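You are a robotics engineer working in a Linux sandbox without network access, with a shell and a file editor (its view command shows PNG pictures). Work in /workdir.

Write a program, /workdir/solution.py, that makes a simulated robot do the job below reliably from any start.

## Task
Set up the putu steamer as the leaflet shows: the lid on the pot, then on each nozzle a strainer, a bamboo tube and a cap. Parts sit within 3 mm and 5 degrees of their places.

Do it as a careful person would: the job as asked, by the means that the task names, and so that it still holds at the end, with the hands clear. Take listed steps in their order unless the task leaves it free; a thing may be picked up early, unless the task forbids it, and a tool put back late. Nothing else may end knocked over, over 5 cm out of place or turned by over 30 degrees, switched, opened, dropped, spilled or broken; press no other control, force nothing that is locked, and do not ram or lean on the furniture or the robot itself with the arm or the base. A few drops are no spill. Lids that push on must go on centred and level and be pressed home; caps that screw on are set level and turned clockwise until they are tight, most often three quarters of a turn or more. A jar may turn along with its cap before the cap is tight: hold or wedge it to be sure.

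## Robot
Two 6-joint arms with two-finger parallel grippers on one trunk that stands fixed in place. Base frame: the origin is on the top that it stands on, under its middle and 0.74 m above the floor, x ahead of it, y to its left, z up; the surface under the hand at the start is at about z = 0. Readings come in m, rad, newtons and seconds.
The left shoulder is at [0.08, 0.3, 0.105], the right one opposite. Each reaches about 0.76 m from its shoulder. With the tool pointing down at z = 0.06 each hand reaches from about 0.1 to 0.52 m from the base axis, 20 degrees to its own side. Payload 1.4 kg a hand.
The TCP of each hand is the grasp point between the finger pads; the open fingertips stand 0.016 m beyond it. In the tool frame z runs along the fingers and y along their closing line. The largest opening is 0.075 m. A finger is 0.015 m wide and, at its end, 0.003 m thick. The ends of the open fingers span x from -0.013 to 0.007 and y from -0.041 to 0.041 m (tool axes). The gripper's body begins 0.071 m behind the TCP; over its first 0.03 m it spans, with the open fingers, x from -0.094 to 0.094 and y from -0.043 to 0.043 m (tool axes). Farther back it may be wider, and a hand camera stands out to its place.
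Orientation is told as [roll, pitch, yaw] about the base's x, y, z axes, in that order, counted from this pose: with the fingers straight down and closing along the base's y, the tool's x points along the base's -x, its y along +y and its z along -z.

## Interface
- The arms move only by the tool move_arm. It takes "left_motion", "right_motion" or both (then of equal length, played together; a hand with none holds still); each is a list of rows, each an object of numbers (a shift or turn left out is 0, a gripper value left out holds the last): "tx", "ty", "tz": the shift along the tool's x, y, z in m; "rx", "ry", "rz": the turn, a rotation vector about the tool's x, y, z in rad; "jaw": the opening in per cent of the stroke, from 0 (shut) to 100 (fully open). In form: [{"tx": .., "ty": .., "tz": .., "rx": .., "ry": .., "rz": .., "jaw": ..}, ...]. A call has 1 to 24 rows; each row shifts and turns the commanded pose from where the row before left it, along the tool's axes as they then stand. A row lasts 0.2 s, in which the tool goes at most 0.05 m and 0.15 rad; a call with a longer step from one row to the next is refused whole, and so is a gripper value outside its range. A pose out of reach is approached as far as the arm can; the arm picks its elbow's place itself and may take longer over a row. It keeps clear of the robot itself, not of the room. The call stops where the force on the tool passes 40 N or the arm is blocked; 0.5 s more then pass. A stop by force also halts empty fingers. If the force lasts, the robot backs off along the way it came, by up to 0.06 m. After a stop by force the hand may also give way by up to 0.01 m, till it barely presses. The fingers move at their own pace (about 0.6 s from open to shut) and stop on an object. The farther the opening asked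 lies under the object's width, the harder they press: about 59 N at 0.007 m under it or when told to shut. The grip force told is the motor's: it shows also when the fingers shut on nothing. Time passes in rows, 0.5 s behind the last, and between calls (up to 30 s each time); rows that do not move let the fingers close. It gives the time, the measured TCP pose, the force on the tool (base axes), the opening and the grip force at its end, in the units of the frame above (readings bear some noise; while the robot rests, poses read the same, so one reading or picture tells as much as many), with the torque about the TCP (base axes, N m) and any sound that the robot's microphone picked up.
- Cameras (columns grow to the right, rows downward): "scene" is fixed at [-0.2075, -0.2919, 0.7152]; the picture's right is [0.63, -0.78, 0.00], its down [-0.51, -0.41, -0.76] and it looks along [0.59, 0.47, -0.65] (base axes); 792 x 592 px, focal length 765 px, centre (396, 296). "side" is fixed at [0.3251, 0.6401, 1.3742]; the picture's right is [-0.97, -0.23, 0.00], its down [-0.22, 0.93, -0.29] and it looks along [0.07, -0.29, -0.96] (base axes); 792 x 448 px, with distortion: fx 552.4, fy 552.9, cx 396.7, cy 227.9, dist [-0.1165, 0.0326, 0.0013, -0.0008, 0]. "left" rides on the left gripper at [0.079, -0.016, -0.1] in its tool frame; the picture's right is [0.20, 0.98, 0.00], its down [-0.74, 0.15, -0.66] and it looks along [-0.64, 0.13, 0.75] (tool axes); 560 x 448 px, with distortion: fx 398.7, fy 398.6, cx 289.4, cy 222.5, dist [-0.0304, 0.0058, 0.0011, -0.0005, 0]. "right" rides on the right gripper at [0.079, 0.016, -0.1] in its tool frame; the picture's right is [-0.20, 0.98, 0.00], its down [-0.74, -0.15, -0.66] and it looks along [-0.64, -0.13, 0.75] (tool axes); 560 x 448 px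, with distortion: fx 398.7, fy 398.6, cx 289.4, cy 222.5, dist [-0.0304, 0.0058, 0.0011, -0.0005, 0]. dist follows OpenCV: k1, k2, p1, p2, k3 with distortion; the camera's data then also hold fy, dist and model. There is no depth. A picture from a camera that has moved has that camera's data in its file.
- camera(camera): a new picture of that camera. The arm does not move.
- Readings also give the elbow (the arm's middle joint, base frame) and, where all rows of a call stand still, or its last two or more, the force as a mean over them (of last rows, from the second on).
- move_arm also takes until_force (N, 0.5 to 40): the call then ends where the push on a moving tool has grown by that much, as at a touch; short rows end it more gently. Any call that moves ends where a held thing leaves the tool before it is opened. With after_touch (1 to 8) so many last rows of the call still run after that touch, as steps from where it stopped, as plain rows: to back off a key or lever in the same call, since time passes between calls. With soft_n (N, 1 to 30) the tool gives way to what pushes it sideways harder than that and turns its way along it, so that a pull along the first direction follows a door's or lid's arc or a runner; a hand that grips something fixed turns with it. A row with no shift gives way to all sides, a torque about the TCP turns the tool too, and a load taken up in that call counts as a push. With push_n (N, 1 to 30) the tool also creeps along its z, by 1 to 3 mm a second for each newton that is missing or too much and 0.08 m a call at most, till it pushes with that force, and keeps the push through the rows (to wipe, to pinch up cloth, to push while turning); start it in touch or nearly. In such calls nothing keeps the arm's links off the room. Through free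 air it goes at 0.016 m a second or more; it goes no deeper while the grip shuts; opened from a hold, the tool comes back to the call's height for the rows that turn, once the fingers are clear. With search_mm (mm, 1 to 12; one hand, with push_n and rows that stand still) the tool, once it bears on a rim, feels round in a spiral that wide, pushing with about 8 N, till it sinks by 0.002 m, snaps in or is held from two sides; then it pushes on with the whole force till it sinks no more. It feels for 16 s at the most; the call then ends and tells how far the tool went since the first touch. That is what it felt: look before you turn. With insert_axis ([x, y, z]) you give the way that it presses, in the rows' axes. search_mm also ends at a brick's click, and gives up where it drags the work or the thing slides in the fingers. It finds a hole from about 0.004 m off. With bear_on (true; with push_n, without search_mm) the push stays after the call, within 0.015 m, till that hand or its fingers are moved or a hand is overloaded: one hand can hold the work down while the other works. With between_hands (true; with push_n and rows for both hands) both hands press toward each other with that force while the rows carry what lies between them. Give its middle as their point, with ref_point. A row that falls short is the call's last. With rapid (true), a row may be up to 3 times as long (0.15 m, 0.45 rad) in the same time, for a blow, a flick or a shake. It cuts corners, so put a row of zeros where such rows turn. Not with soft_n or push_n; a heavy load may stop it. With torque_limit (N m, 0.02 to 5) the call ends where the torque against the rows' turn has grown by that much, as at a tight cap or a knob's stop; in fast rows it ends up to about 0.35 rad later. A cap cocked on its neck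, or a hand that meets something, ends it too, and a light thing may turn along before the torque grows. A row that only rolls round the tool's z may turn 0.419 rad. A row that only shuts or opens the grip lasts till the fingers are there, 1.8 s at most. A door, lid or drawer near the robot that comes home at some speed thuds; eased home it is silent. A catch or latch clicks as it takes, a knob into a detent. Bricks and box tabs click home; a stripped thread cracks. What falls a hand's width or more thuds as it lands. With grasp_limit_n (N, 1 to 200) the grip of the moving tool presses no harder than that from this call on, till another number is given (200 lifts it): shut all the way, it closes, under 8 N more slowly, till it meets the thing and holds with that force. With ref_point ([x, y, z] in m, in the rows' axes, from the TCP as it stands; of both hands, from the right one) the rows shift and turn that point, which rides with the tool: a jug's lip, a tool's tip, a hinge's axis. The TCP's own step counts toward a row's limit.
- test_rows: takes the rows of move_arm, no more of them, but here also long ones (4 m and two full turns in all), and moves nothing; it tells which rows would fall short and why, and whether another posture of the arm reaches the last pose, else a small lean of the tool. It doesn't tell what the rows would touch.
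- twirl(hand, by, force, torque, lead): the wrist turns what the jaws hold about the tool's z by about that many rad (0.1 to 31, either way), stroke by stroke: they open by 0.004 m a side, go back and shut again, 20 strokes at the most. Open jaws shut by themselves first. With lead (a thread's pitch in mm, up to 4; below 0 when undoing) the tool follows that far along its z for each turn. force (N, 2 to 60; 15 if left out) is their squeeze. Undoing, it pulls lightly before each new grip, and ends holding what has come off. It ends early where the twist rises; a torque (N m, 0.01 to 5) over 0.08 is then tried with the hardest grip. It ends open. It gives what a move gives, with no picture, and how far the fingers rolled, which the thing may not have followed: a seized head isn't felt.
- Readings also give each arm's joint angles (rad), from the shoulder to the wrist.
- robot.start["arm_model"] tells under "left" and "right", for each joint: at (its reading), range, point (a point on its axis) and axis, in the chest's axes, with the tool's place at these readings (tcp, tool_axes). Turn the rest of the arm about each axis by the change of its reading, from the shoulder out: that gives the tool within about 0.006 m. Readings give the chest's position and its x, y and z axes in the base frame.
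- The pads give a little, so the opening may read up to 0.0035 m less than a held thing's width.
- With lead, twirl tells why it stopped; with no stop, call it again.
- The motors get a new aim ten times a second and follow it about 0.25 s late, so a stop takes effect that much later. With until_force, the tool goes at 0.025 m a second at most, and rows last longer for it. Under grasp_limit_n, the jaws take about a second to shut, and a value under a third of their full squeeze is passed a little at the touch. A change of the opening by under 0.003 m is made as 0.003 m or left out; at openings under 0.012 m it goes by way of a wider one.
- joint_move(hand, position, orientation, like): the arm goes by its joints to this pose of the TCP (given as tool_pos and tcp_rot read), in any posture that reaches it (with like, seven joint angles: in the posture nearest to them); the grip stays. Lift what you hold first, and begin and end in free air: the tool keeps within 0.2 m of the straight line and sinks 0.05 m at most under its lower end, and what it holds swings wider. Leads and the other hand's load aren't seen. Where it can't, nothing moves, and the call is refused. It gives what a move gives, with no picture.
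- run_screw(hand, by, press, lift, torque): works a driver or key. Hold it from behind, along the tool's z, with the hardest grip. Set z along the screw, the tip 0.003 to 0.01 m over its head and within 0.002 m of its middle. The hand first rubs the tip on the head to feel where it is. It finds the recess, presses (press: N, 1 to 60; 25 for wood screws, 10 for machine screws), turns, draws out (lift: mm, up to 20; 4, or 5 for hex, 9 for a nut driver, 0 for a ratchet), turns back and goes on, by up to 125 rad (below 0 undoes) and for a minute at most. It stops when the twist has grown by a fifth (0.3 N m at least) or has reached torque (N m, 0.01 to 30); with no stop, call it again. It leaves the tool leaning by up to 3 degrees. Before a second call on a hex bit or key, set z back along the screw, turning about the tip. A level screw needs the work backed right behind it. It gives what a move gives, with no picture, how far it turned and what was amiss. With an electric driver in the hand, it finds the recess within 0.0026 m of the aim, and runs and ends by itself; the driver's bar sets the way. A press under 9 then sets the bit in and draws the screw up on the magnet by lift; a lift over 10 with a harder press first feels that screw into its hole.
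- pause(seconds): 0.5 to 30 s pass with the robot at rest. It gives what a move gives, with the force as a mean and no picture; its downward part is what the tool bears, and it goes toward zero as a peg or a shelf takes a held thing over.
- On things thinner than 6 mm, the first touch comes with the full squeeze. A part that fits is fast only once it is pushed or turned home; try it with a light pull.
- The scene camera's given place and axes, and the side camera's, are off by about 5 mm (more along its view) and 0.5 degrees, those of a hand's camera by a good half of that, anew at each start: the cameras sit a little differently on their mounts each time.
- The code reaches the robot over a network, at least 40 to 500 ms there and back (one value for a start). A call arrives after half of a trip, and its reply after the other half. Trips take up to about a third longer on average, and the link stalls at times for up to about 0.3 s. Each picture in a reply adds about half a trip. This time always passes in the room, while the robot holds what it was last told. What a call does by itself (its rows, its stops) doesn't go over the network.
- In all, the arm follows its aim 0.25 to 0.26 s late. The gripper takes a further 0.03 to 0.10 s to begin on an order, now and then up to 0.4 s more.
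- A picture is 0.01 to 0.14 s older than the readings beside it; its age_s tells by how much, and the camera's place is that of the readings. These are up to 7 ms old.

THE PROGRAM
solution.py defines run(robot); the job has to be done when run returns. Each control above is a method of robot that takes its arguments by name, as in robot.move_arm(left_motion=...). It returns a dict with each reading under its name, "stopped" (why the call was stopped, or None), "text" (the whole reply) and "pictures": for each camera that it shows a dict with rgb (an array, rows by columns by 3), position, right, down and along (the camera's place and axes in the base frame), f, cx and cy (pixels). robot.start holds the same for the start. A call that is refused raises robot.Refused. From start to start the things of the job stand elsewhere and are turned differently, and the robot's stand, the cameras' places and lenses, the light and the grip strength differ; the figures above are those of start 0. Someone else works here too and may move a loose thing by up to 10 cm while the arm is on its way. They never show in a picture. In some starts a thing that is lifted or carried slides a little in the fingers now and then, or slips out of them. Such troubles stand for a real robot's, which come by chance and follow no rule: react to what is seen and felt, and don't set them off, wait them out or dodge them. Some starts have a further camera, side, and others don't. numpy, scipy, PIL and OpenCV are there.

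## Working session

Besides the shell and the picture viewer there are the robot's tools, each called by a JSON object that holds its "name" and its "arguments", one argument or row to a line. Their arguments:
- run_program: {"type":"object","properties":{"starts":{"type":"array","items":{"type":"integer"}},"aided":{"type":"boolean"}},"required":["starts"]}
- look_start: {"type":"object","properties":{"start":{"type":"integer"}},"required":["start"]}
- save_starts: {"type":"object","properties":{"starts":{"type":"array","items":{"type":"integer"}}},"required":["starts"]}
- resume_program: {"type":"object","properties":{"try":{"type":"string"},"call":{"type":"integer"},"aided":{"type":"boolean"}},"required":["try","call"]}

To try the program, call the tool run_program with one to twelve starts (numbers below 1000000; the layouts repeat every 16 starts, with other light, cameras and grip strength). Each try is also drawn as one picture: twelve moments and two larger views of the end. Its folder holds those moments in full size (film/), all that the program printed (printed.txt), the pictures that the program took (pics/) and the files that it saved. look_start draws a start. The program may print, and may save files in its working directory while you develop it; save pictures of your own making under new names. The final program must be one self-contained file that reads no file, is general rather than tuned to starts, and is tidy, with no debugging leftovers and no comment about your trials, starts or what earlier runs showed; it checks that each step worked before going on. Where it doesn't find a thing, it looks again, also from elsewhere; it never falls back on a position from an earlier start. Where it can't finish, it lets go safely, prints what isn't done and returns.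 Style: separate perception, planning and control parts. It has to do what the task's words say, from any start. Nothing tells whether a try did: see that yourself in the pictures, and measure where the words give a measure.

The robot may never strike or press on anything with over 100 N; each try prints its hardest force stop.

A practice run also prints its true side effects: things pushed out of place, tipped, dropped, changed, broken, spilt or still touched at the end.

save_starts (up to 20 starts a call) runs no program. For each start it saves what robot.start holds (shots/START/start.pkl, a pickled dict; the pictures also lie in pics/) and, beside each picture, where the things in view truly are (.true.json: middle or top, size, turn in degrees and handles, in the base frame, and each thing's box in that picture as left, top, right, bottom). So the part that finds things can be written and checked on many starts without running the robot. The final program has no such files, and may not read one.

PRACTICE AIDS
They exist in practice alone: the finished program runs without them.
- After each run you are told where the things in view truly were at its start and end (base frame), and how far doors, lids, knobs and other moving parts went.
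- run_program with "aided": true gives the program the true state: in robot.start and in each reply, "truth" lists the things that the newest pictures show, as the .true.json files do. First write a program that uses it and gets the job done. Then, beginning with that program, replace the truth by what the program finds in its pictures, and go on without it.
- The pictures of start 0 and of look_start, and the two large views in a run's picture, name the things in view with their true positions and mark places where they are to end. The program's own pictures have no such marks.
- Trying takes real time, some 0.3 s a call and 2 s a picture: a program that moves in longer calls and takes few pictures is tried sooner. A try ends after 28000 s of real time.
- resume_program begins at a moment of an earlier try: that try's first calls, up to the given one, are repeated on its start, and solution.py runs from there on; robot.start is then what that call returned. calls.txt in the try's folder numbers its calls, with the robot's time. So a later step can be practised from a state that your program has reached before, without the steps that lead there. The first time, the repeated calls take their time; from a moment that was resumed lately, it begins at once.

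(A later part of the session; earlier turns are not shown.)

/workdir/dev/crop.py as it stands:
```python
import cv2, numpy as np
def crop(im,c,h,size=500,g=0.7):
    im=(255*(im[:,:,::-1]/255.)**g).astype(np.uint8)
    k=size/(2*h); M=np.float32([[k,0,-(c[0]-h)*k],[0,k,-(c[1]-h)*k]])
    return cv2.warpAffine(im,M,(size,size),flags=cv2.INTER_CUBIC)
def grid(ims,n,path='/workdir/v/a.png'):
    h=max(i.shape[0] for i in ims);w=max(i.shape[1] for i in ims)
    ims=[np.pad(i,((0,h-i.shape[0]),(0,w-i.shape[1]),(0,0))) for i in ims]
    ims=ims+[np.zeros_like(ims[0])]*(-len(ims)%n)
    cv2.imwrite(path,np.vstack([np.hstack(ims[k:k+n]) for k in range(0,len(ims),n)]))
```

```bash
cd /workdir; cat dev/src/f_world.py dev/src/g_view.py
```

```text
# ======================================================================================================
# Perception: what is known of the arms, the cameras and the things
# ======================================================================================================

def spreads(tilt, yaw, flat, height):
    """The spread of a step [turn, shift], from degrees and mm."""
    return np.array([tilt * DEG, tilt * DEG, yaw * DEG, flat * MM, flat * MM, height * MM])


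class Belief:
    """A Kalman filter over small corrections, which are handed out in blocks."""

    def __init__(self):
        self.mean, self.covariance = np.zeros(0), np.zeros((0, 0))

    def add(self, spread):
        block = slice(len(self.mean), len(self.mean) + len(spread))
        self.mean, self.covariance = np.pad(self.mean, (0, len(spread))), np.pad(self.covariance, (0, len(spread)))
        self.fade(block, 0, spread)
        return block

    def fade(self, block, keep, spread):
        """Keeps a share of a block's values and adds new doubt to them."""
        keep = np.broadcast_to(keep, len(spread))
        self.mean[block] *= keep
        self.covariance[block] *= keep[:, None]
        self.covariance[:, block] *= keep
        self.covariance[block, block] += np.diag(np.square(spread))

    def linear(self, function, state):
        values = function(state + 1e-6 * np.eye(len(state) + 1, len(state), -1))
        return values[0], (values[1:] - values[0]).T / 1e-6

    def predict(self, frame_of):
        """A pose that depends on the state, and the covariance of a step from it."""
        frame = frame_of(self.mean)
        slope = self.linear(lambda states: step_between(frame, frame_of(states)), self.mean)[1]
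        return frame, slope @ self.covariance @ slope.T + 1e-12 * np.eye(6)

    def observe(self, miss_of, information, gate=np.inf):
        """Takes in that a function of the state is zero, unless that is too unlikely. Tells whether it did."""
        sizes, directions = np.linalg.eigh(information)
        root = np.sqrt(np.maximum(sizes, 0))[:, None] * directions.T
        state = self.mean
        for _ in range(2):
            miss, slope = (root @ value for value in self.linear(miss_of, state))
            miss = miss + slope @ (self.mean - state)
            weight = np.linalg.inv(slope @ self.covariance @ slope.T + np.eye(len(miss)))
            gain = self.covariance @ slope.T @ weight
            state = self.mean - gain @ miss
        self.surprise = miss @ weight @ miss
        if self.surprise > gate:
            return False
        self.mean = state
        self.covariance = self.covariance - gain @ slope @ self.covariance
        self.covariance = (self.covariance + self.covariance.T) / 2
        return True


class Arm:
    """One arm's readings, and how its true posture differs from them: by offsets of the joints, their
    sag under load, their play, the footing of the arm and the seat of its camera."""

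    PLAY = DEG * np.array([0.15, 0.07, 0.07, 0.1, 0.12, 0.15])
    SAG = DEG * np.array([0, 0.15, 0.2, 0.4, 0.4, 0.4])

    def __init__(self, side, belief, start):
        self.side, self.belief, self.model = side, belief, ArmModel(side)
        self.offsets = belief.add(np.full(6, 2 * DEG))
        self.sag = belief.add(self.SAG + 1e-6)
        self.play = belief.add(self.PLAY)
        self.footing = belief.add(spreads(0.4, 0.4, 2.5, 2))
        self.seat = belief.add(spreads(0.35, 0.35, 3.2, 3.2))
        self.fingers_seen = False
        self.load = 0.0
        self.opening = start[side + "_finger_gap"]
        self.joints = self.model.solve(read_pose(start, side))
        self.mount = inverse(read_pose(start, side)) @ reported_pose(start["pictures"][side])

    def note(self, reading):
        """Takes in a new reading of the tool's pose."""
        joints = self.model.solve(reading)
        if np.isnan(joints).any():
            return
        moved = np.abs(joints - self.joints)
        keep = np.exp(-moved / 0.02 - moved.sum() / 0.3)
        self.belief.fade(self.play, keep, self.PLAY * np.sqrt(1 - keep ** 2))
        self.belief.fade(self.offsets, 1, 0.03 * DEG * np.sqrt(moved))
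        self.joints = joints

    def errors(self, joints, state):
        sag = (self.SAG + state[..., self.sag]) * self.model.torques(joints, self.load)
        return state[..., self.offsets] + state[..., self.play] + sag

    def root(self, state):
        foot = self.model.origin * [1, 1, 0]
        return pose(foot) @ nudge(state[..., self.footing]) @ pose(-foot)

    def tool(self, joints=None, state=None):
        """The tool's true pose at these readings of the joints, or at the last ones."""
        joints = self.joints if joints is None else joints
        state = self.belief.mean if state is None else state
        return self.root(state) @ self.model.tool(joints + self.errors(joints, state))

    def lens(self, state=None):
        """The camera's pose in the tool's frame."""
        return self.mount @ nudge((self.belief.mean if state is None else state)[..., self.seat])

    def solve(self, tool):
        """The readings of the joints at which the tool truly has one or many poses."""
        state = self.belief.mean
        joints = true = self.model.solve(inverse(self.root(state)) @ tool)
        for _ in range(2):
            joints = true - self.errors(joints, state)
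        return joints

    def outline(self, joints, opening):
        state = self.belief.mean
        centres, radii = self.model.outline(joints + self.errors(joints, state), opening)
        return carry(self.root(state), centres), radii

    def beads(self):
        return Beads(np.column_stack(self.outline(self.joints, self.opening)))


def read_pose(reply, side):
    return pose(reply[side + "_tool_pos"], Rotation.from_euler("xyz", reply[side + "_tcp_rot"]).as_matrix() @ TOOL_DOWN)


class Thing:
    """One part: its pose in the room, or in the tool's frame while an arm holds it."""

    def __init__(self, part, belief, frame, spread):
        self.part, self.belief, self.anchor = part, belief, frame
        self.block = belief.add(spread)
        self.holder = None
        self.seat = None
        self.confirmed = False

    def local(self, state=None):
        return self.anchor @ nudge((self.belief.mean if state is None else state)[..., self.block])

    def frame(self, state=None):
        return self.holder.tool(state=state) @ self.local(state) if self.holder else self.local(state)

    @property
    def position(self):
        return self.frame()[:3, 3]

    def put(self, frame, spread, holder=None):
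        """Starts afresh from a pose in the room."""
        self.anchor = inverse(holder.tool()) @ frame if holder else frame
        self.belief.fade(self.block, 0, spread)
        self.holder = holder

    def loosen(self, spread):
        self.belief.fade(self.block, 1, spread)


class World:
    """The arms, the fixed cameras, the parts that have been found and the leaflet."""

    def __init__(self, start):
        self.belief = Belief()
        self.arms = {side: Arm(side, self.belief, start) for side in ("left", "right")}
        self.fixed = {name: (reported_pose(data), self.belief.add(spreads(0.7, 0.7, 7, 14)))
                      for name, data in start["pictures"].items() if name not in self.arms}
        self.things = []
        self.leaflet = None

    def camera(self, name, state=None):
        state = self.belief.mean if state is None else state
        if name in self.arms:
            return self.arms[name].tool(state=state) @ self.arms[name].lens(state)
        reported, block = self.fixed[name]
        return reported @ nudge(state[..., block])

    def held(self, arm):
        return next((thing for thing in self.things if thing.holder is arm), None)

    def of(self, part):
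        return [thing for thing in self.things if thing.part is part]

    def bodies(self, without=()):
        """The things and the leaflet, as pairs of a shape and its pose."""
        pairs = [(thing.part, thing.frame()) for thing in self.things if thing not in without]
        return pairs + ([] if self.leaflet is None or LEAFLET in without else [(LEAFLET, self.leaflet)])


# ======================================================================================================
# Perception: finding and following the things in a picture
# ======================================================================================================

COLOURS = {  # log(red / green) and log(blue / green), counted from those of the table top
    "table": ((0.02, 0), (-0.15, -0.05)),
    "grey": ((0.31, 0.03), (0.37, -0.12), (0.47, -0.02)),
    "bamboo": ((0.36, -0.55), (0.37, -0.75), (0.4, -1.0), (0.3, -1.3)),
    "brass": ((0.54, -0.68), (0.58, -0.95), (0.6, -1.25)),
    "wood": ((0.66, -0.22), (0.75, -0.36), (0.87, -0.62))}
LIKENESS = {"bamboo": {"brass": 0.5}, "brass": {"bamboo": 0.5}}
GROUND = np.stack(np.meshgrid(np.arange(-0.1, 0.95, 4 * MM), np.arange(-0.6, 0.85, 4 * MM), [0.0]), -1).reshape(-1, 3)
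GROUND = GROUND[np.hypot(GROUND[:, 0] - 0.06, np.abs(GROUND[:, 1]) - 0.3) < 0.85]


class Palette:
    """Sorts one camera's pixels by colour, taking the table top as the measure of its colour cast."""

    def __init__(self):
        self.table = np.array([-0.34, -0.07])

    def sort(self, picture):
        levels = np.log(picture.smooth + 4)
        hues = levels[..., ::2] - levels[..., 1:2]
        some = hues[::4, ::4].reshape(-1, 2)
        for reach in (0.2, 0.12, 0.08):
            alike = some[(np.abs(some - self.table) < reach).all(axis=1) & (some[:, 0] < -0.16)]
            if len(alike) > 0.06 * len(some):
                self.table = np.median(alike, axis=0)
        hues = hues - self.table.astype(np.float32)
        gaps = [np.minimum.reduce([(hues[..., 0] - a) ** 2 + (hues[..., 1] - b) ** 2 for a, b in shades])
                for shades in COLOURS.values()]
        return np.argmin(gaps, axis=0)


def patch_points(part, frames, eye):
    """Points that an eye sees inside and just outside the coloured patch of a part at these poses."""
    angles = DEG * np.array([0, 35, 65, 82, 90, 98, 115, 145, 180, -145, -115, -98, -90, -82, -65, -35])
    rise = np.clip(0.5 - 2 * np.cos(angles), 0, 1)
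    low, high = part.patch
    local = carry(inverse(frames), eye)
    facing = frames @ standing([0, 0, 0], np.arctan2(local[..., 1], local[..., 0]))

    def ring(radius, share):
        heights = (low + high) / 2 + share * (rise - 0.5) * (high - low)
        return carry(facing, np.c_[radius * np.cos(angles), radius * np.sin(angles), heights])

    inside = np.concatenate([ring(0.8 * part.radius, 0.95), ring(0.4 * part.radius, 0.5)], axis=-2)
    return inside, ring(1.05 * part.radius + 5 * MM, 1)


class View:
    """One picture set in the world, which it updates."""

    def __init__(self, world, name, picture, palette):
        self.world, self.name, self.picture = world, name, picture
        self.arm = world.arms.get(name)
        self.classes = palette.sort(picture)
        self.fits = {}
        self.robot = [(Beads(STAND_BEADS), np.eye(4), 8 * MM)]
        for arm in world.arms.values():
            if arm is not self.arm:
                self.robot.append((arm.beads(), np.eye(4), 12 * MM))

    def camera(self, state=None):
        return self.world.camera(self.name, state)

    def covers(self, without):
        """All that may be in the way of the camera: shapes, their poses and their margins."""
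        covers = self.robot + [(shape, frame, 1.5 * MM if isinstance(shape, Part) else 10 * MM)
                               for shape, frame in self.world.bodies(without)]
        if self.arm:
            shapes = self.arm.model.fingers(self.arm.opening) + [PALM]
            covers += [(shape, self.arm.tool(), 1 * MM) for shape in shapes]
        return covers

    def hider(self, without=(), around=None, reach=0.0):
        """A test for which points in the camera's frame are covered; it is quicker near a given place."""
        camera = self.camera()
        covers = [(shape, inverse(frame) @ camera, margin) for shape, frame, margin in self.covers(without)]
        if around is not None:
            covers = [(shape, lens, margin) for shape, lens, margin in covers
                      if shape.hides(carry(lens, around[None]), lens[:3, 3], margin + reach)[0]]

        def hidden(points):
            near = points.reshape(-1, 3) - 4 * MM * unit(points.reshape(-1, 3))
            found = np.zeros(len(near), bool)
            for shape, lens, margin in covers:
                found |= shape.hides(carry(lens, near), lens[:3, 3], margin)
            return found.reshape(points.shape[:-1])
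        return hidden

    def shows(self, colour, points):
        """How like a colour the pixels of some points in the camera's frame are, from 0 to 1."""
        alike = {colour: 1.0, **LIKENESS.get(colour, {})}
        pixels = np.rint(self.picture.project(points)).astype(int)
        rows, columns = pixels[..., 1].clip(0, self.picture.height - 1), pixels[..., 0].clip(0, self.picture.width - 1)
        return np.array([alike.get(name, 0.0) for name in COLOURS])[self.classes[rows, columns]]

    def share(self, colour, points, hidden=None):
        """For each group of points, the share that is in view and the share of these that shows a colour."""
        seen = self.picture.contains(self.picture.project(points))
        if hidden:
            seen = seen & ~hidden(points)
        return seen.mean(axis=-1), (seen * self.shows(colour, points)).sum(axis=-1) / (seen.sum(axis=-1) + 0.1)

    def brightness(self, points):
        return sample(self.picture.smooth[..., 1], self.picture.project(points).reshape(-1, points.shape[-2], 2))

    # --- following known things ---

    def expect(self, thing):
        """A thing's pose in the camera's frame, its covariance, and how far off it may be at the most."""
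        expected, doubt = self.world.belief.predict(lambda states: inverse(self.camera(states)) @ thing.frame(states))
        return expected, doubt, 3 * np.sqrt(np.linalg.eigvalsh(doubt[3:, 3:])[-1])

    def match(self, part, expected, doubt, hidden):
        """A part's fit near a pose, if edges and colour bear it out."""
        fit = self.last = Tracker(self.picture, part, hidden).fit(expected, doubt)
        in_view, coloured = self.share(part.colour, patch_points(part, fit.frame, np.zeros(3))[0], hidden)
        return fit if fit.support > part.support and fit.count >= 20 and in_view > 0.25 and coloured > 0.55 else None

    def follow(self, thing):
        """Looks for a thing where it should be. Tells whether it is "seen", "gone" or "unsure"."""
        part = thing.part
        expected, doubt, scatter = self.expect(thing)
        middle = carry(expected, part.middle)
        twins = [np.linalg.norm(other.position - thing.position) for other in self.world.of(part) if other is not thing]
        if (middle[2] < 0.02 or not self.picture.contains(self.picture.project(middle), -150)
                or scatter > max(0.7 * min(twins, default=1.0), part.radius)):
            return "unsure"
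        hidden = self.hider([thing], middle, np.hypot(part.radius, part.height / 2) + scatter)
        fit = self.match(part, expected, doubt, hidden)
        if fit and self.take(thing, fit):
            return "seen"
        in_view, coloured = self.share(part.colour, patch_points(part, expected, np.zeros(3))[0], hidden)
        return "gone" if in_view > 0.5 and coloured < 0.15 and scatter < 1.2 * part.radius else "unsure"

    def take(self, thing, fit):
        """Lets a fit correct the thing's pose and the camera's, once a hand's camera has seen the thing."""
        def miss(states):
            return step_between(fit.frame, inverse(self.camera(states)) @ thing.frame(states))

        if self.arm or thing.confirmed:
            if not self.world.belief.observe(miss, fit.information / (1 + fit.count / 150), gate=40):
                return False
            thing.confirmed = True
        self.fits[thing] = fit
        return True

    def measure_seat(self):
        """Finds out from the open fingers how the hand's camera really sits."""
        def tool(states):
            return inverse(self.arm.lens(states))

        fingers = Wire(FINGER_EDGES * [1, self.arm.model.sign, 1])
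        fit = Tracker(self.picture, fingers, lambda points: np.zeros(len(points), bool)).fit(
            *self.world.belief.predict(tool))
        if fit.support > 0.75:
            doubt = inverse(fit.information + 1e-6 * np.eye(6)) + np.diag(np.square(spreads(0.2, 0.2, 0.4, 0.4)))
            self.arm.fingers_seen = self.world.belief.observe(lambda states: step_between(fit.frame, tool(states)),
                                                              inverse(doubt), gate=40)

    # --- finding new things ---

    def candidates(self, part, level, unseen):
        """Places at a height where the picture shows a patch of the part's colour and outline, the best first."""
        camera = self.camera()
        lens = inverse(camera)
        feet = GROUND[::1 if part.radius < 0.05 else 3] + [0, 0, level]
        tops = carry(lens, feet + [0, 0, part.patch.mean()])
        steep = camera[2, 3] - level - part.patch.mean() > 0.3 * np.linalg.norm(tops, axis=1)
        feet = feet[steep & self.picture.contains(self.picture.project(tops)) & (self.shows(part.colour, tops) > 0)]
        if self.world.leaflet is not None:
            feet = feet[LEAFLET.distance(carry(inverse(self.world.leaflet), feet + part.middle)) > 0.5 * part.radius]
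        inside, outside = patch_points(part, lens @ standing(feet), np.zeros(3))
        rough = self.share(part.colour, inside)[1] - 0.6 * self.share(part.colour, outside)[1]
        order = [index for index in np.argsort(-rough)[:600] if rough[index] > 0.42]
        feet, inside, outside = feet[order], inside[order], outside[order]
        hidden = self.hider(unseen)
        in_view, coloured = self.share(part.colour, inside, hidden)
        around, spilt = self.share(part.colour, outside, hidden)
        ground = self.share("table" if level == 0 else "grey", outside, hidden)[1]
        scores = (coloured - spilt + 0.1 * in_view) * (in_view > 0.6) * (around > 0.5) * (ground > 0.35)
        found = []
        for index in np.argsort(-scores):
            if scores[index] > 0.62 and all(flat_distance(feet[index], foot) > 1.6 * part.radius for foot in found):
                found.append(feet[index])
        return found[:part.count + 2]

    def knob_agrees(self, part, frame, hidden):
        """Tells the lid from the pot: the middle of the disc is in view, and dark on the lid alone."""
        if part not in (LID, POT):
            return True
        middle = carry(frame, np.vstack([circle(radius, 12) for radius in (0.008, 0.016, 0.024)]) + [0, 0, part.patch[1]])
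        plate = self.brightness(carry(frame, circle(0.04, 24) + [0, 0, part.patch[1]]))
        dark = self.dark = self.brightness(middle).min() / np.median(plate)
        return self.share("grey", middle, hidden)[0] > 0.9 and (dark < 0.6) == (part is LID)

    def discover(self, part, level=0.0):
        """Adds the things of a kind that the picture shows upright at a height and that aren't known yet."""
        world = self.world
        unseen = [thing for thing in world.things if thing not in self.fits and not thing.holder and not thing.seat]
        for foot in self.candidates(part, level, unseen):
            slack = 3 + 5 * np.linalg.norm(foot - self.camera()[:3, 3]) + 40 * part.radius
            thing = Thing(part, world.belief, standing(foot), spreads(0.1, 28 if part.period else 0.01, slack, 0.3))
            expected, doubt, scatter = self.expect(thing)
            rivals = [other for other in world.things if not other.holder and other.part is part
                      and np.linalg.norm(other.position - foot) < part.radius + scatter / 2]
            hidden = self.hider(unseen, carry(expected, part.middle), np.hypot(part.radius, part.height / 2) + scatter)
            fit = all(other in unseen for other in rivals) and self.match(part, expected, doubt, hidden)
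            if fit and fit.support > part.support + 0.1 and self.knob_agrees(part, fit.frame, hidden):
                yaw = yaw_of(self.camera() @ fit.frame)
                thing.put(standing(foot, yaw), spreads(0.1, 5 if part.period else 0.01, 2 * slack, 0.3))
                if self.take(thing, fit):
                    world.things = [other for other in world.things if other not in rivals] + [thing]

    # --- the leaflet ---

    def leaflet_scores(self, frames):
        """How well the leaflet's face at these poses covers print, with the table top before it."""
        corners = MM * LEAFLET_FACE
        shares = np.array(list(itertools.product(np.linspace(0.03, 0.97, 7), (0.04, 0.35, 0.65, 0.95))))
        face = corners[0] + shares @ [corners[1] - corners[0], corners[3] - corners[0]]
        front = np.linspace(corners[0], corners[1], 9) + [0, -0.02, 0]
        frames = inverse(self.camera()) @ frames
        face, front = carry(frames, face), carry(frames, front)
        in_view, bare = self.share("table", face)
        edges = cv2.blur(np.minimum(np.linalg.norm(self.picture.directions, axis=2), 0.3), (9, 9)) / 0.3
        printed = sample(edges, self.picture.project(face)).sum(axis=1) / (in_view * face.shape[1] + 6)
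        facing = carry(inverse(frames), np.zeros(3)) @ np.cross(corners[1] - corners[0], corners[3] - corners[0]) > 0
        return (printed - 2 * bare + 0.5 * self.share("table", front)[1]) * facing * (in_view > 0.3)

    def find_leaflet(self):
        """The leaflet's pose and how well the picture bears it out; it stands facing the work."""
        places = np.array(list(itertools.product(np.arange(0.2, 0.95, 0.025), np.arange(-0.7, 0.8, 0.025), [0])))
        inward = np.arctan2(0.15 - places[:, 1], 0.3 - places[:, 0]) + np.pi / 2
        frames = standing(places, inward + np.arange(-60, 61, 10)[:, None] * DEG).reshape(-1, 4, 4)
        frames = frames[np.argsort(-self.leaflet_scores(frames))[:40]]
        for size in (1.0, 0.5):
            steps = size * np.array(list(itertools.product((-0.02, 0, 0.02), (-0.012, 0, 0.012), (-0.08, 0, 0.08))))
            frames = (frames[:, None] @ standing(steps * [1, 1, 0], steps[:, 2])).reshape(-1, 4, 4)
            frames = frames[np.argsort(-self.leaflet_scores(frames))[:40]]
        best, lens = Fit(np.eye(4)), inverse(self.camera())
        doubt = np.diag(np.square([0.7 * DEG, 0.7 * DEG, 2.5 * DEG, 25 * MM, 12 * MM, 6 * MM]))
        tracker = Tracker(self.picture, LEAFLET_EDGES, self.hider([LEAFLET]))
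        for frame in frames[::13]:
            fit = tracker.fit(lens @ frame, doubt)
            best = fit if fit.merit > best.merit else best
        found = self.camera() @ best.frame
        return standing(found[:3, 3] * [1, 1, 0], yaw_of(found)), best.merit
```

```bash
cd /workdir; cat dev/src/h_plan.py dev/t6.py dev/lib.py dev/s1.py
```

```text
# ======================================================================================================
# Planning
# ======================================================================================================

TABLE = "table"
TILTS = DEG * np.arange(-20, 56, 5)
HEADINGS = DEG * np.arange(-180, 180, 12)
ROOMY = 18 * MM
WALL = Solid(np.array(list(itertools.product((-1.5, 1.5), (0.12, 1), (-1, 2)))))


def grip_pose(part, heading, tilt):
    """The tool's pose in a part's frame when it holds the part with the ends of its pads."""
    tilt = np.asarray(tilt, float)
    on_axis = -3 + 8 * np.clip(tilt / (45 * DEG), -1, 1)
    above_lowest = np.maximum((7 - on_axis) * np.sin(tilt), (-13 - on_axis) * np.sin(tilt))
    pad_end = MM * np.stack(np.broadcast_arrays(on_axis, 0, 16), axis=-1)
    return raised(pose(rotation=tool_rotation(heading, tilt)) @ pose(-pad_end), part.grip_height + MM * above_lowest)


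def backed_off(tool, part):
    """The pose from which the open hand comes down on a part, and to which it leaves again."""
    way = [0, 0, 1] - tool[..., :3, 2]
    return shifted(tool, way / np.maximum(way[..., 2:], 1) * (part.height - part.grip_height + 20 * MM))


def wide_opening(part):
    return min(part.grip_width + 24 * MM, FULL_OPENING)


def narrow_opening(part):
    return part.grip_width + 12 * MM


class Seat:
    """Where a part is to go: a pose on the thing that carries it, or on the table.

    depth: how far the part sinks from where it could first touch; around: what else it comes close to.
    """

    def __init__(self, base, offset, depth=0.0, around=()):
        self.base, self.offset, self.depth = base, offset, depth
        self.near = [base or TABLE, *around]

    def frame(self, state=None):
        return self.base.frame(state) @ self.offset if self.base else self.offset


class Planner:
    """Finds grips, viewpoints and ways for one arm that keep clear of all that is known."""

    def __init__(self, world, arm):
        self.world, self.arm = world, arm
        self.chance = np.random.default_rng(0)

    def obstacles(self):
        """For each obstacle: its key, its shape, the pose of the room in its frame, and the margin to keep."""
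        world = self.world
        found = [(thing, thing.part, inverse(thing.frame()), (3 if thing.confirmed else 20) * MM)
                 for thing in world.things if thing.holder is not self.arm]
        found += [(arm, arm.beads(), np.eye(4), 25 * MM) for arm in world.arms.values() if arm is not self.arm]
        if world.leaflet is not None:
            found += [(shape, shape, inverse(world.leaflet), 12 * MM) for shape in (LEAFLET, WALL)]
        return found + [(None, Beads(STAND_BEADS), np.eye(4), 8 * MM)]

    def clearance(self, joints, opening, near=(), load=None, without=None):
        """The room to spare at each of many postures. The fingers may come close to the things in `near`, and
        a load (its part and its poses in the tool's frame) may touch them."""
        centres, radii = self.arm.outline(joints, opening)
        index = np.arange(len(radii))
        fingers, hand = index < 2 * len(FINGER_BEADS), index < 2 * len(FINGER_BEADS) + len(self.arm.model.hand_beads)
        trunk = ~hand & (index < hand.sum() + 7)
        own = np.linalg.norm(centres[:, hand, None] - centres[:, None, trunk], axis=-1) - radii[trunk]
        least = (own.min(axis=-1) - radii[hand]).min(axis=-1) - 5 * MM
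        carried = np.zeros(len(radii), bool)
        if load:
            spheres = load[0].beads()
            extra = carry(self.arm.tool(joints) @ load[1], spheres[:, :3])
            own = np.linalg.norm(extra[:, :, None] - centres[:, None, trunk], axis=-1) - radii[trunk]
            least = np.minimum(least, (own.min(axis=-1) - spheres[:, 3]).min(axis=-1) - 5 * MM)
            centres, radii = np.concatenate([centres, extra], axis=1), np.r_[radii, spheres[:, 3]]
            fingers, trunk = np.pad(fingers, (0, len(spheres))), np.pad(trunk, (0, len(spheres)))
            carried = np.pad(carried, (0, len(spheres)), constant_values=True)
        centres, radii, fingers, carried = centres[:, ~trunk], radii[~trunk], fingers[~trunk], carried[~trunk]
        gaps = [(TABLE, centres[..., 2] - radii, 2 * MM)]
        gaps += [(key, shape.distance(carry(frame, centres)) - radii, margin)
                 for key, shape, frame, margin in self.obstacles() if key is not without or key is None]
        for key, gap, margin in gaps:
            spare = gap - margin
            if key in near:
                spare = np.where(carried | fingers & (gap > -0.5 * MM), np.inf, spare)
            least = np.minimum(least, spare.min(axis=-1))
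        return least

    def worth(self, tools, opening, **options):
        """How good each of many rows of tool poses is for the arm: negative where it can't or mustn't take them."""
        joints = self.arm.solve(tools)
        leeway = self.arm.model.leeway(joints).min(axis=-1)
        scores = np.full(len(tools), -1.0)
        good = leeway > 0.03
        if good.any():
            if options.get("load"):
                part, grips = options["load"]
                options["load"] = part, np.repeat(np.broadcast_to(grips, (len(tools), 4, 4))[good], tools.shape[1], axis=0)
            room = self.clearance(joints[good].reshape(-1, 6), opening, **options).reshape(good.sum(), -1).min(axis=1)
            turned = np.abs(joints[good, 0, 4] - np.pi / 2) + 0.5 * np.abs(joints[good, 0, 5])
            scores[good] = np.where(room < 0, -1, 0.5 + np.sqrt(np.clip(room / ROOMY, 0, 1))
                                    + np.sqrt(np.minimum(leeway[good] / 0.35, 1)) - 0.15 * turned)
        return scores

    def placings(self, thing, seat, grips, headings):
        """Tool poses that put a thing, held in these ways, on a seat, and their worth."""
        part = thing.part
        tools = seat.frame() @ standing([0, 0, 0], headings) @ grips
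        down = np.stack([tools, raised(tools, seat.depth + 15 * MM)], axis=1)
        away = np.stack([tools, backed_off(tools, part)], axis=1)
        going = self.worth(down, part.grip_width, near=seat.near, load=(part, inverse(grips)), without=thing)
        return tools, np.minimum(going, self.worth(away, narrow_opening(part), near=seat.near, without=thing))

    def pickings(self, thing, grips):
        """The worth of taking a thing from where it is in these ways."""
        tools = thing.frame() @ grips
        start = backed_off(tools, thing.part)
        way = np.stack([tools, blend(tools, start, 0.5), start, raised(tools, 25 * MM)], axis=1)
        near = [thing, TABLE] + (thing.seat.near if thing.seat else [])
        return self.worth(way, wide_opening(thing.part), near=near)

    def grip(self, thing, seat):
        """The best way to hold a thing for both taking it and seating it: its worth and the tool's pose in the
        thing's frame."""
        headings, tilts = (values.ravel() for values in np.meshgrid(HEADINGS, TILTS))
        grips = grip_pose(thing.part, headings, tilts)
        taking = self.pickings(thing, grips).reshape(len(TILTS), -1)
        usable = np.repeat(taking.max(axis=1) > 0, len(HEADINGS))
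        seating = np.full(len(grips), -1.0)
        if usable.any():
            seating[usable] = self.placings(thing, seat, grips[usable], 0.0)[1]
        seating = seating.reshape(len(TILTS), -1).max(axis=1)[:, None]
        scores = np.where((taking > 0) & (seating > 0), 1 + taking + seating - 0.8 * np.abs(TILTS[:, None]), -1).ravel()
        return scores.max(), grips[scores.argmax()]

    def route(self, goal, opening):
        """Postures from the present one to a goal between which the joints can move evenly, or None."""
        held = self.world.held(self.arm)
        load = held and (held.part, held.local())
        start = self.arm.joints
        ends = self.clearance(np.array([start, goal]), opening, load=load)
        tips = self.arm.tool(np.array([start, goal]))[:, :3, 3]

        def spare(postures):
            joints = np.vstack([np.linspace(a, b, 3 + int(np.abs(b - a).max() / 0.04))
                                for a, b in zip(postures, postures[1:])])
            away = np.linalg.norm(self.arm.tool(joints)[:, None, :3, 3] - tips, axis=-1)
            wanted = np.minimum((np.minimum(ends, ROOMY) - 3 * MM + 0.25 * away).min(axis=1), 1.5 * ROOMY)
            return (self.clearance(joints, opening, load=load) - wanted).min()

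        if spare([start, goal]) >= 0:
            return [start, goal]
        detours = self.detours(start, goal, opening, load)
        for postures in detours[:150]:
            if spare(postures) >= 0:
                return postures
        return None

    def detours(self, start, goal, opening, load):
        """Ways round by one or two postures in free air, the shortest first."""
        def aside(posture, count):
            tool = self.arm.tool(posture)
            shifts = self.chance.normal(size=(count, 3)) * 0.03 + self.chance.uniform(0.02, 0.2, (count, 1)) * [0, 0, 1]
            turns = self.chance.uniform(0, 0.6, (count, 1)) * -tool[:3, 1] * self.chance.integers(2, size=(count, 1))
            joints = self.arm.solve(pose(tool[:3, 3] + shifts, turn(turns) @ tool[:3, :3]))
            joints = np.vstack([joints, posture + self.chance.normal(size=(count, 6)) * 0.3])
            joints = joints[self.arm.model.leeway(joints) > 0.05]
            joints = joints[self.arm.tool(joints)[:, 2, 2] < -0.15] if len(joints) else joints
            return joints[self.clearance(joints, opening, load=load) > 1.5 * ROOMY] if len(joints) else joints

        def length(postures):
            return sum(np.linalg.norm((b - a) * [1.5, 1.5, 1.2, 0.7, 0.6, 0.4]) for a, b in zip(postures, postures[1:]))

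        leaving, midway, coming = aside(start, 60), aside((start + goal) / 2, 60), aside(goal, 60)
        ways = [[start, via, goal] for via in np.vstack([leaving[::4], midway[::2], coming[::4]])]
        if len(leaving) and len(coming):
            ways += [[start, self.chance.choice(leaving), self.chance.choice(coming), goal] for _ in range(100)]
        return sorted(ways, key=length)
from lib import *
from t3 import NAME
from s1 import truth
def truthworld(s):
    st=pickle.load(open(f'/workdir/shots/{s}/start.pkl','rb')); w=World(st)
    for t in truth(s):
        p=NAME.get(t['name'])
        if p is None: w.leaflet=standing([*t['centre'][:2],0],t['yaw']*DEG); continue
        th=Thing(p,w.belief,standing([*t['centre'][:2],0],(t['yaw']+90)*DEG),spreads(.1,2,1,.3)); th.confirmed=True; w.things.append(th)
    for a in w.arms.values(): w.belief.mean[a.sag]=-a.SAG
    return w
def desc(T):
    z=T[:3,2]; return f't{np.degrees(np.arctan2(-T[2,0],-T[2,2])):.0f}'
if __name__=='__main__':
  for s in range(16):
    w=truthworld(s); t0=time.time(); pl={k:Planner(w,a) for k,a in w.arms.items()}; pot=w.of(POT)[0]; lid=w.of(LID)[0]; out=[]
    def do(th,seat):
        sc,g=pl['left'].grip(th,seat)
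        if sc<0:
            sr,g=pl['right'].grip(th,seat); out.append(f'[{th.part.name} {th.position[:2].round(2)} R:{sr:.1f}]')
        else: out.append(f'{sc:.1f}{desc(g)}')
        th.put(seat.frame(),spreads(1,1,1,1)); th.seat=seat
    do(lid,Seat(pot,standing([0,0,.067],yaw_of(lid.frame())),.008))
    S=w.of(STRAINER);Tb=w.of(TUBE);C=w.of(CAP)
    for k in range(3): do(S[k],Seat(lid,standing([*NOZZLES[k]*MM,.023]),.008))
    for k in range(3): do(Tb[k],Seat(lid,standing([*NOZZLES[k]*MM,.011]),.025,[S[k]]))
    for k in range(3): do(C[k],Seat(Tb[k],standing([0,0,.072]),.008))
    print(s,*out,f'{time.time()-t0:.1f}s')
import glob, pickle, os, sys, time
for f in sorted(glob.glob('/workdir/dev/src/*.py')): exec(compile(open(f).read(),f,'exec'))
from crop import crop, grid
from base import fk, ik, IDX
np.set_printoptions(precision=4,suppress=True,linewidth=170)
def loadlog(run): return pickle.load(open(f'/workdir/runs/{run}/log.pkl','rb'))
def overlay(pic,items,size=400,full=False,text=''):
    U=[pic.project(carry(fr,np.vstack([m.outline(inverse(fr)[:3,3],np.linalg.norm(fr[:3,3])/pic.focal[0]*4)[0],m.spots]))) for m,fr in items]
    U=np.vstack(U) if U else np.zeros((0,2)); U=U[pic.contains(U,0)]
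    if full or not len(U): c=np.array([pic.width,pic.height])/2; h=pic.width/2
    else: c=(U.min(0)+U.max(0))/2; h=(U.max(0)-U.min(0)).max()/2+8
    im=crop(pic.rgb,c,h,size)
    for u in (U-c+h)*size/(2*h): cv2.circle(im,tuple(int(round(x*16)) for x in u),14,(0,0,255),-1,cv2.LINE_AA,4)
    cv2.putText(im,text,(3,14),0,.45,(255,255,255),1,cv2.LINE_AA); return im
from lib import *
import json
def truth(s):
    T={}
    for f in glob.glob(f'/workdir/shots/{s}/pics/*.true.json'):
        for t in json.load(open(f))['things']: T[(t['name'],tuple(t['centre']))]=t
    return list(T.values())
if __name__=='__main__':
  ims=[]
  for s in [1,17,33,49,10,26,42,58,5,21,0,16,3,19]:
    st=pickle.load(open(f'/workdir/shots/{s}/start.pkl','rb'))
    T=truth(s)
    print(s,np.array(st['pictures']['scene']['position']).round(2),np.array(st['pictures']['side']['position']).round(2),st['left_tool_pos'],[(t['name'][:6],t['centre'][:2],t['yaw']) for t in T if t['name'] in('putu pot','nozzle lid','steamer leaflet')],len(T))
  for s in range(16,32):
    st=pickle.load(open(f'/workdir/shots/{s}/start.pkl','rb'))
    im=st['pictures']['scene']['rgb'][:,:,::-1]; im=cv2.resize(im,(495,370),interpolation=cv2.INTER_AREA).copy(); cv2.putText(im,str(s),(3,20),0,.7,(0,0,255),2); ims.append(im)
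  grid(ims,4)
```

View /workdir/start0/pics/000_scene.png

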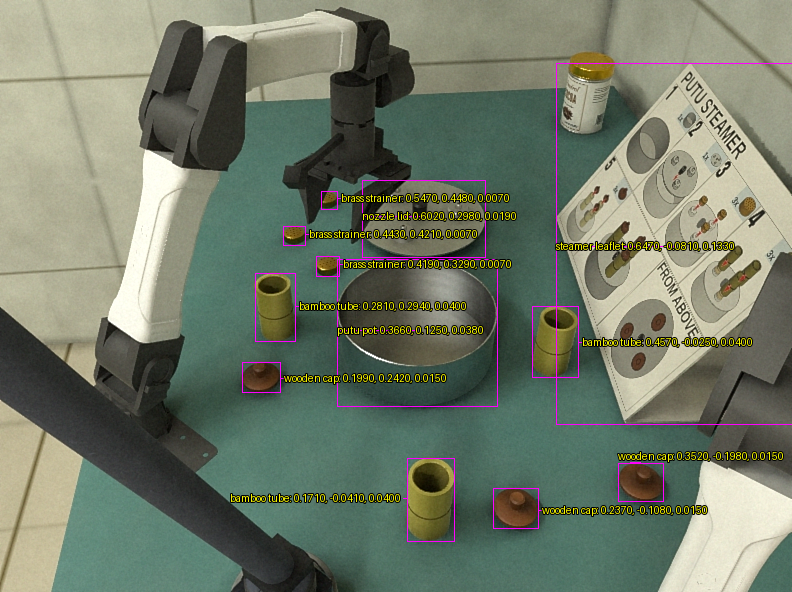

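```bash
cd /workdir; cat dev/base.py dev/h.py; cat solution.py; ls runs; cat dev/t4.py
```

```text
import numpy as np, pickle, time, os, sys
from scipy.spatial.transform import Rotation as Rot
np.set_printoptions(precision=4,suppress=True,linewidth=170)
DOWN=np.diag([-1.,1,-1])
def rv(v): return Rot.from_rotvec(v).as_matrix()
def logr(R): return Rot.from_matrix(R).as_rotvec()
def rpy2R(r): return Rot.from_euler('xyz',r).as_matrix()@DOWN
def R2rpy(R): return Rot.from_matrix(R@DOWN).as_euler('xyz')
def toolR(head,tilt,lean=0): return rv([0,0,head])@rv([0,-tilt,0])@rv([lean,0,0])@DOWN
IDX=[0,1,3,4,5,6]
def fk(q,side='left',frames=False):
    s=1 if side=='left' else -1
    P=np.array([[.06,0,0],[.08,0,0],[.08,0,.264],[.02,0,.509],[.02,0,.583],[.02,0,.583]])+[0,.3*s,.105]
    A=np.array([[0,0,-s],[0,1,0],[0,1,0],[0,1,0],[-s,0,0],[0,0,-s]],float)
    d=np.array(q,float)-[0,0,0,0,np.pi/2,0]
    R=np.eye(3);t=np.zeros(3);fr=[]
    for i in range(6):
        fr.append((R@P[i]+t,R@A[i]))
        r=rv(A[i]*d[i]); t=t+R@(P[i]-r@P[i]); R=R@r
    p=R@np.array([.064,.3*s,.7493+.105])+t
    return (p,R,fr) if frames else (p,R)
def ik(p,R,side='left'):
    s=1 if side=='left' else -1
    W=p-R@[.044,0,.1663]-[.06,.3*s,.105]
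    az=np.arctan2(W[1],W[0]); L=rv([0,0,-az])@R; z=L[:,2]
    yaw=np.arcsin(z[1]); pitch=np.arctan2(z[0],z[2])%(2*np.pi)
    r=np.hypot(W[0],W[1])-.02-.074*np.sin(pitch); h=W[2]-.074*np.cos(pitch)
    a,b=.264,np.hypot(.06,.245); c=(r*r+h*h-a*a-b*b)/(2*a*b)
    if abs(c)>1: return None
    e=np.arccos(c); q2=np.arctan2(r,h)-np.arctan2(b*np.sin(e),a+b*np.cos(e)); q3=e+np.arctan2(.06,.245)
    M=(rv([0,pitch,0])@rv([-yaw,0,0])).T@L; roll=np.arctan2(M[1,0],M[0,0])
    return np.array([-s*az,q2,q3,pitch-q2-q3,np.pi/2+s*yaw,-s*roll])
LO=np.array([-2.583,-1.536,.035,-1.536,.035,-2.059]);HI=np.array([3.019,2.059,3.054,1.536,3.107,2.059])
def project(pic,X):
    X=np.asarray(X,float); d=X-pic['position']
    z=d@pic['along']; x=d@pic['right']/z; y=d@pic['down']/z
    if pic.get('dist') is not None:
        k1,k2,p1,p2,k3=pic['dist']; r2=x*x+y*y; g=1+r2*(k1+r2*(k2+r2*k3))
        x,y=x*g+2*p1*x*y+p2*(r2+2*x*x),y*g+p1*(r2+2*y*y)+2*p2*x*y
    return np.stack([pic['f']*x+pic['cx'],pic.get('fy',pic['f'])*y+pic['cy']],-1)
class H:
    def __init__(s,robot): s.r=robot; s.log=[]; s.cmd={}; s.last=robot.start; s.off={'left':np.zeros(6),'right':np.zeros(6)}; s.log.append(('start',robot.start,{}))
    def rec(s,tag,r,side='left',**k):
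        s.log.append((tag,r,dict(k,side=side)))
        if 'time_s' in r:
            s.last=r; print(tag,r['time_s'],r[side+'_tool_pos'],r[side+'_tcp_rot'],r[side+'_wrist_force'],r[side+'_finger_gap'],r[side+'_grasp_force'],r['stopped'])
        return r
    def aim(s,p,R,side):
        q=ik(np.array(p,float),R,side)
        if q is None: raise RuntimeError('no ik %s'%p)
        q=q-s.off[side]
        if (q<LO).any() or (q>HI).any(): print('LIMIT',q)
        return q
    def jm(s,tag,p,head,tilt,side='left',lean=0):
        q=s.aim(p,toolR(*np.radians([head,tilt,lean])),side); p,R=fk(q,side)
        try: r=s.r.joint_move(hand=side,position=[float(x) for x in p],orientation=[float(x) for x in R2rpy(R)],like=[float(x) for x in np.insert(q,2,0)])
        except s.r.Refused as e: print(tag,'refused',e); return None
        s.cmd[side]=(p,R); return s.rec(tag,r,side,q=q)
    def lin(s,tag,p,head,tilt,side='left',step=.02,jaw=None,lean=0,**k):
        q=s.aim(p,toolR(*np.radians([head,tilt,lean])),side); p,R=fk(q,side); p0,R0=s.cmd[side]
        w=logr(R0.T@R); n=int(min(24,max(1,np.ceil(np.linalg.norm(p-p0)/step),np.ceil(np.linalg.norm(w)/.1)))); rows=[]
        for i in range(n):
            d=(R0@rv(w*i/n)).T@(p-p0)/n; rows.append(dict(zip(('tx','ty','tz','rx','ry','rz'),map(float,np.r_[d,w/n]))))
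        if jaw is not None: rows[0]['jaw']=jaw
        r=s.r.move_arm(**{side+'_motion':rows},**k); s.cmd[side]=(p,R)
        if r['stopped']: s.cmd[side]=(np.array(r[side+'_tool_pos']),rpy2R(r[side+'_tcp_rot'])); print(r['text'].split('left_tool_pos')[0])
        return s.rec(tag,r,side,q=q)
    def jaw(s,v,side='left',**k): return s.rec('jaw%g'%v,s.r.move_arm(**{side+'_motion':[{'jaw':v}]},**k),side)
    def cam(s,tag,c='left',show=None):
        r=s.rec(tag,s.r.camera(camera=c),c,read=s.last)
        if show: print('   truth',[(t['centre'],t['tilt']) for t in r.get('truth',[]) if show in t['name']])
    def save(s): pickle.dump(s.log,open('log.pkl','wb'))
import numpy as np, pickle, time, os, sys
from scipy.spatial.transform import Rotation as Rot
np.set_printoptions(precision=4,suppress=True,linewidth=170)
DOWN=np.diag([-1.,1,-1])
def rv(v): return Rot.from_rotvec(v).as_matrix()
def logr(R): return Rot.from_matrix(R).as_rotvec()
def rpy2R(r): return Rot.from_euler('xyz',r).as_matrix()@DOWN
def R2rpy(R): return Rot.from_matrix(R@DOWN).as_euler('xyz')
def toolR(head,tilt,lean=0): return rv([0,0,head])@rv([0,-tilt,0])@rv([lean,0,0])@DOWN
IDX=[0,1,3,4,5,6]
def fk(q,side='left',frames=False):
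    s=1 if side=='left' else -1
    P=np.array([[.06,0,0],[.08,0,0],[.08,0,.264],[.02,0,.509],[.02,0,.583],[.02,0,.583]])+[0,.3*s,.105]
    A=np.array([[0,0,-s],[0,1,0],[0,1,0],[0,1,0],[-s,0,0],[0,0,-s]],float)
    d=np.array(q,float)-[0,0,0,0,np.pi/2,0]
    R=np.eye(3);t=np.zeros(3);fr=[]
    for i in range(6):
        fr.append((R@P[i]+t,R@A[i]))
        r=rv(A[i]*d[i]); t=t+R@(P[i]-r@P[i]); R=R@r
    p=R@np.array([.064,.3*s,.7493+.105])+t
    return (p,R,fr) if frames else (p,R)
def ik(p,R,side='left'):
    s=1 if side=='left' else -1
    W=p-R@[.044,0,.1663]-[.06,.3*s,.105]
    az=np.arctan2(W[1],W[0]); L=rv([0,0,-az])@R; z=L[:,2]
    yaw=np.arcsin(z[1]); pitch=np.arctan2(z[0],z[2])%(2*np.pi)
    r=np.hypot(W[0],W[1])-.02-.074*np.sin(pitch); h=W[2]-.074*np.cos(pitch)
    a,b=.264,np.hypot(.06,.245); c=(r*r+h*h-a*a-b*b)/(2*a*b)
    if abs(c)>1: return None
    e=np.arccos(c); q2=np.arctan2(r,h)-np.arctan2(b*np.sin(e),a+b*np.cos(e)); q3=e+np.arctan2(.06,.245)
    M=(rv([0,pitch,0])@rv([-yaw,0,0])).T@L; roll=np.arctan2(M[1,0],M[0,0])
    return np.array([-s*az,q2,q3,pitch-q2-q3,np.pi/2+s*yaw,-s*roll])
LO=np.array([-2.583,-1.536,.035,-1.536,.035,-2.059]);HI=np.array([3.019,2.059,3.054,1.536,3.107,2.059])
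def project(pic,X):
    X=np.asarray(X,float); d=X-pic['position']
    z=d@pic['along']; x=d@pic['right']/z; y=d@pic['down']/z
    if pic.get('dist') is not None:
        k1,k2,p1,p2,k3=pic['dist']; r2=x*x+y*y; g=1+r2*(k1+r2*(k2+r2*k3))
        x,y=x*g+2*p1*x*y+p2*(r2+2*x*x),y*g+p1*(r2+2*y*y)+2*p2*x*y
    return np.stack([pic['f']*x+pic['cx'],pic.get('fy',pic['f'])*y+pic['cy']],-1)
class H:
    def __init__(s,robot): s.r=robot; s.log=[]; s.cmd={}; s.last=robot.start; s.off={'left':np.zeros(6),'right':np.zeros(6)}; s.log.append(('start',robot.start,{}))
    def rec(s,tag,r,side='left',**k):
        s.log.append((tag,r,dict(k,side=side)))
        if 'time_s' in r:
            s.last=r; print(tag,r['time_s'],r[side+'_tool_pos'],r[side+'_tcp_rot'],r[side+'_wrist_force'],r[side+'_finger_gap'],r[side+'_grasp_force'],r['stopped'])
        return r
    def aim(s,p,R,side):
        q=ik(np.array(p,float),R,side)
        if q is None: raise RuntimeError('no ik %s'%p)
        q=q-s.off[side]
        if (q<LO).any() or (q>HI).any(): print('LIMIT',q)
        return q
    def jm(s,tag,p,head,tilt,side='left',lean=0):
        q=s.aim(p,toolR(*np.radians([head,tilt,lean])),side); p,R=fk(q,side)
        try: r=s.r.joint_move(hand=side,position=[float(x) for x in p],orientation=[float(x) for x in R2rpy(R)],like=[float(x) for x in np.insert(q,2,0)])
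        except s.r.Refused as e: print(tag,'refused',e); return None
        s.cmd[side]=(p,R); return s.rec(tag,r,side,q=q)
    def lin(s,tag,p,head,tilt,side='left',step=.02,jaw=None,lean=0,**k):
        q=s.aim(p,toolR(*np.radians([head,tilt,lean])),side); p,R=fk(q,side); p0,R0=s.cmd[side]
        w=logr(R0.T@R); n=int(min(24,max(1,np.ceil(np.linalg.norm(p-p0)/step),np.ceil(np.linalg.norm(w)/.1)))); rows=[]
        for i in range(n):
            d=(R0@rv(w*i/n)).T@(p-p0)/n; rows.append(dict(zip(('tx','ty','tz','rx','ry','rz'),map(float,np.r_[d,w/n]))))
        if jaw is not None: rows[0]['jaw']=jaw
        r=s.r.move_arm(**{side+'_motion':rows},**k); s.cmd[side]=(p,R)
        if r['stopped']: s.cmd[side]=(np.array(r[side+'_tool_pos']),rpy2R(r[side+'_tcp_rot'])); print(r['text'].split('left_tool_pos')[0])
        return s.rec(tag,r,side,q=q)
    def jaw(s,v,side='left',**k): return s.rec('jaw%g'%v,s.r.move_arm(**{side+'_motion':[{'jaw':v}]},**k),side)
    def cam(s,tag,c='left',show=None):
        r=s.rec(tag,s.r.camera(camera=c),c,read=s.last)
        if show: print('   truth',[(t['centre'],t['tilt']) for t in r.get('truth',[]) if show in t['name']])
    def save(s): pickle.dump(s.log,open('log.pkl','wb'))
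def run(robot):
    h=H(robot); T={t['name']:np.array(t['centre']) for t in robot.start['truth']}; lid=T['nozzle lid']; rng=np.random.default_rng(1)
    def jq(tag,q):
        p,R=fk(q); r=robot.joint_move(hand='left',position=[float(x) for x in p],orientation=[float(x) for x in R2rpy(R)],like=[float(x) for x in np.insert(q,2,0)]); h.cmd['left']=(p,R); h.rec(tag,r,q=q)
    def lq(tag,q,extra=0):
        p,R=fk(q); p0,R0=h.cmd['left']; w=logr(R0.T@R); n=3; rows=[]
        for i in range(n):
            d=(R0@rv(w*i/n)).T@(p-p0)/n; rows.append(dict(zip(('tx','ty','tz','rx','ry','rz'),map(float,np.r_[d,w/n]))))
        r=robot.move_arm(left_motion=rows+[{}]*extra); h.cmd['left']=(p,R); h.rec(tag,r,q=q)
    try:
        h.jm('a',[.36,.33,.2],0,35)
        n=0
        while n<22:
            p=np.array([rng.uniform(.2,.62),rng.uniform(.15,.55),rng.uniform(.13,.22)]); t=np.radians(rng.uniform(5,50))
            d=lid[:2]-p[:2]; hd=np.arctan2(d[1],d[0])+rng.uniform(-.1,.1); R=toolR(hd,t,rng.uniform(-.15,.15)); q=ik(p,R)
            if q is None or (q<LO+.1).any() or (q>HI-.1).any(): continue
            c=p+R@[.079,-.016,-.1]; v=R.T@(lid-c); v/=np.linalg.norm(v)
            if v@[-.64,.13,.75]<np.cos(.3) or c[2]<.13: continue
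            jq('p',q); h.cam('view%d'%n); n+=1
        d=lid[:2]-[.06,.3]; hd=np.arctan2(d[1],d[0]); q0=ik(np.r_[lid[:2]-.1*d/np.linalg.norm(d),.12],toolR(hd,np.radians(22)))
        jq('p',q0); h.cam('base')
        for j in range(6):
            for s in (1,-1):
                q=q0.copy(); q[j]+=s*(.06 if j<3 else .12); lq('o',q); lq('b',q0,2); h.cam('back%d%+d'%(j,s))
    finally: h.save()
002_start0
003_start0
004_start0
005_start0
005_start12
005_start5
from lib import *
from t3 import NAME
from s1 import truth
run=sys.argv[1]; want=sys.argv[2].split(',')
log=loadlog(run); st=log[0][1]; w=World(st); pal=Palette()
def put(T):
    for t in T:
        p=NAME.get(t['name'])
        if p is None: w.leaflet=standing([*t['centre'][:2],0],t['yaw']*DEG); continue
        th=Thing(p,w.belief,standing([*t['centre'][:2],0],(t['yaw']+90)*DEG),spreads(.1,2 if p.period else .01,1,.3)); w.things.append(th)
    w.things.sort(key=lambda t:PARTS.index(t.part))
put(st.get('truth') or truth(0)); ims=[]; arm=w.arms['left']; held=None
for tag,r,k in log[1:]:
    if 'left_finger_gap' in r: arm.opening=r['left_finger_gap']
    if not r.get('pictures') or 'left' not in r['pictures']: continue
    pic=Picture(r['pictures']['left']); arm.note(pic.reported@inverse(arm.mount)); t0=time.time()
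    if tag.endswith('_grip'):
        held=min([t for t in w.things if t.part.name==tag.split('_')[0]],key=lambda t:flat_distance(t.position,arm.tool()[:3,3])); held.put(held.frame(),spreads(2,2 if held.part.period else .01,2,2),arm)
    if tag.endswith('_lift'): arm.load=held.part.mass
    if held and not tag.endswith('_rel'): held.loosen(spreads(1,0,1,1))
    if tag.endswith('_rel'): arm.load=0; held.put(standing(held.position*[1,1,0],yaw_of(held.frame())),spreads(.1,3 if held.part.period else .01,4,.3)); held=None
    v=View(w,'left',pic,pal); out=[]
    for th in w.things:
        v.last=None; w.belief.surprise=-1; res=v.follow(th)
        if v.last and v.last.count:
            out.append(f'{th.part.name[:3]}:{res[0]} {v.last.support:.2f}/{v.last.count}/{v.last.spots}/x{w.belief.surprise:.0f}')
            if tag in want and th.part.name[:3]==tag[:3] and (th is held or flat_distance(th.position,arm.tool()[:3,3])<.07): ims.append(overlay(pic,[(th.part,v.last.frame)],480,text=tag))
    print(tag,f'{time.time()-t0:.1f}s',*out, '' if not held else (held.local()[:3,3]*1e3).round(1))
x=w.belief.mean; sd=np.sqrt(np.diag(w.belief.covariance))
for n in('offsets','sag','footing','seat'): b=getattr(arm,n); print(n,x[b],sd[b])
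if ims: grid(ims,4)
```

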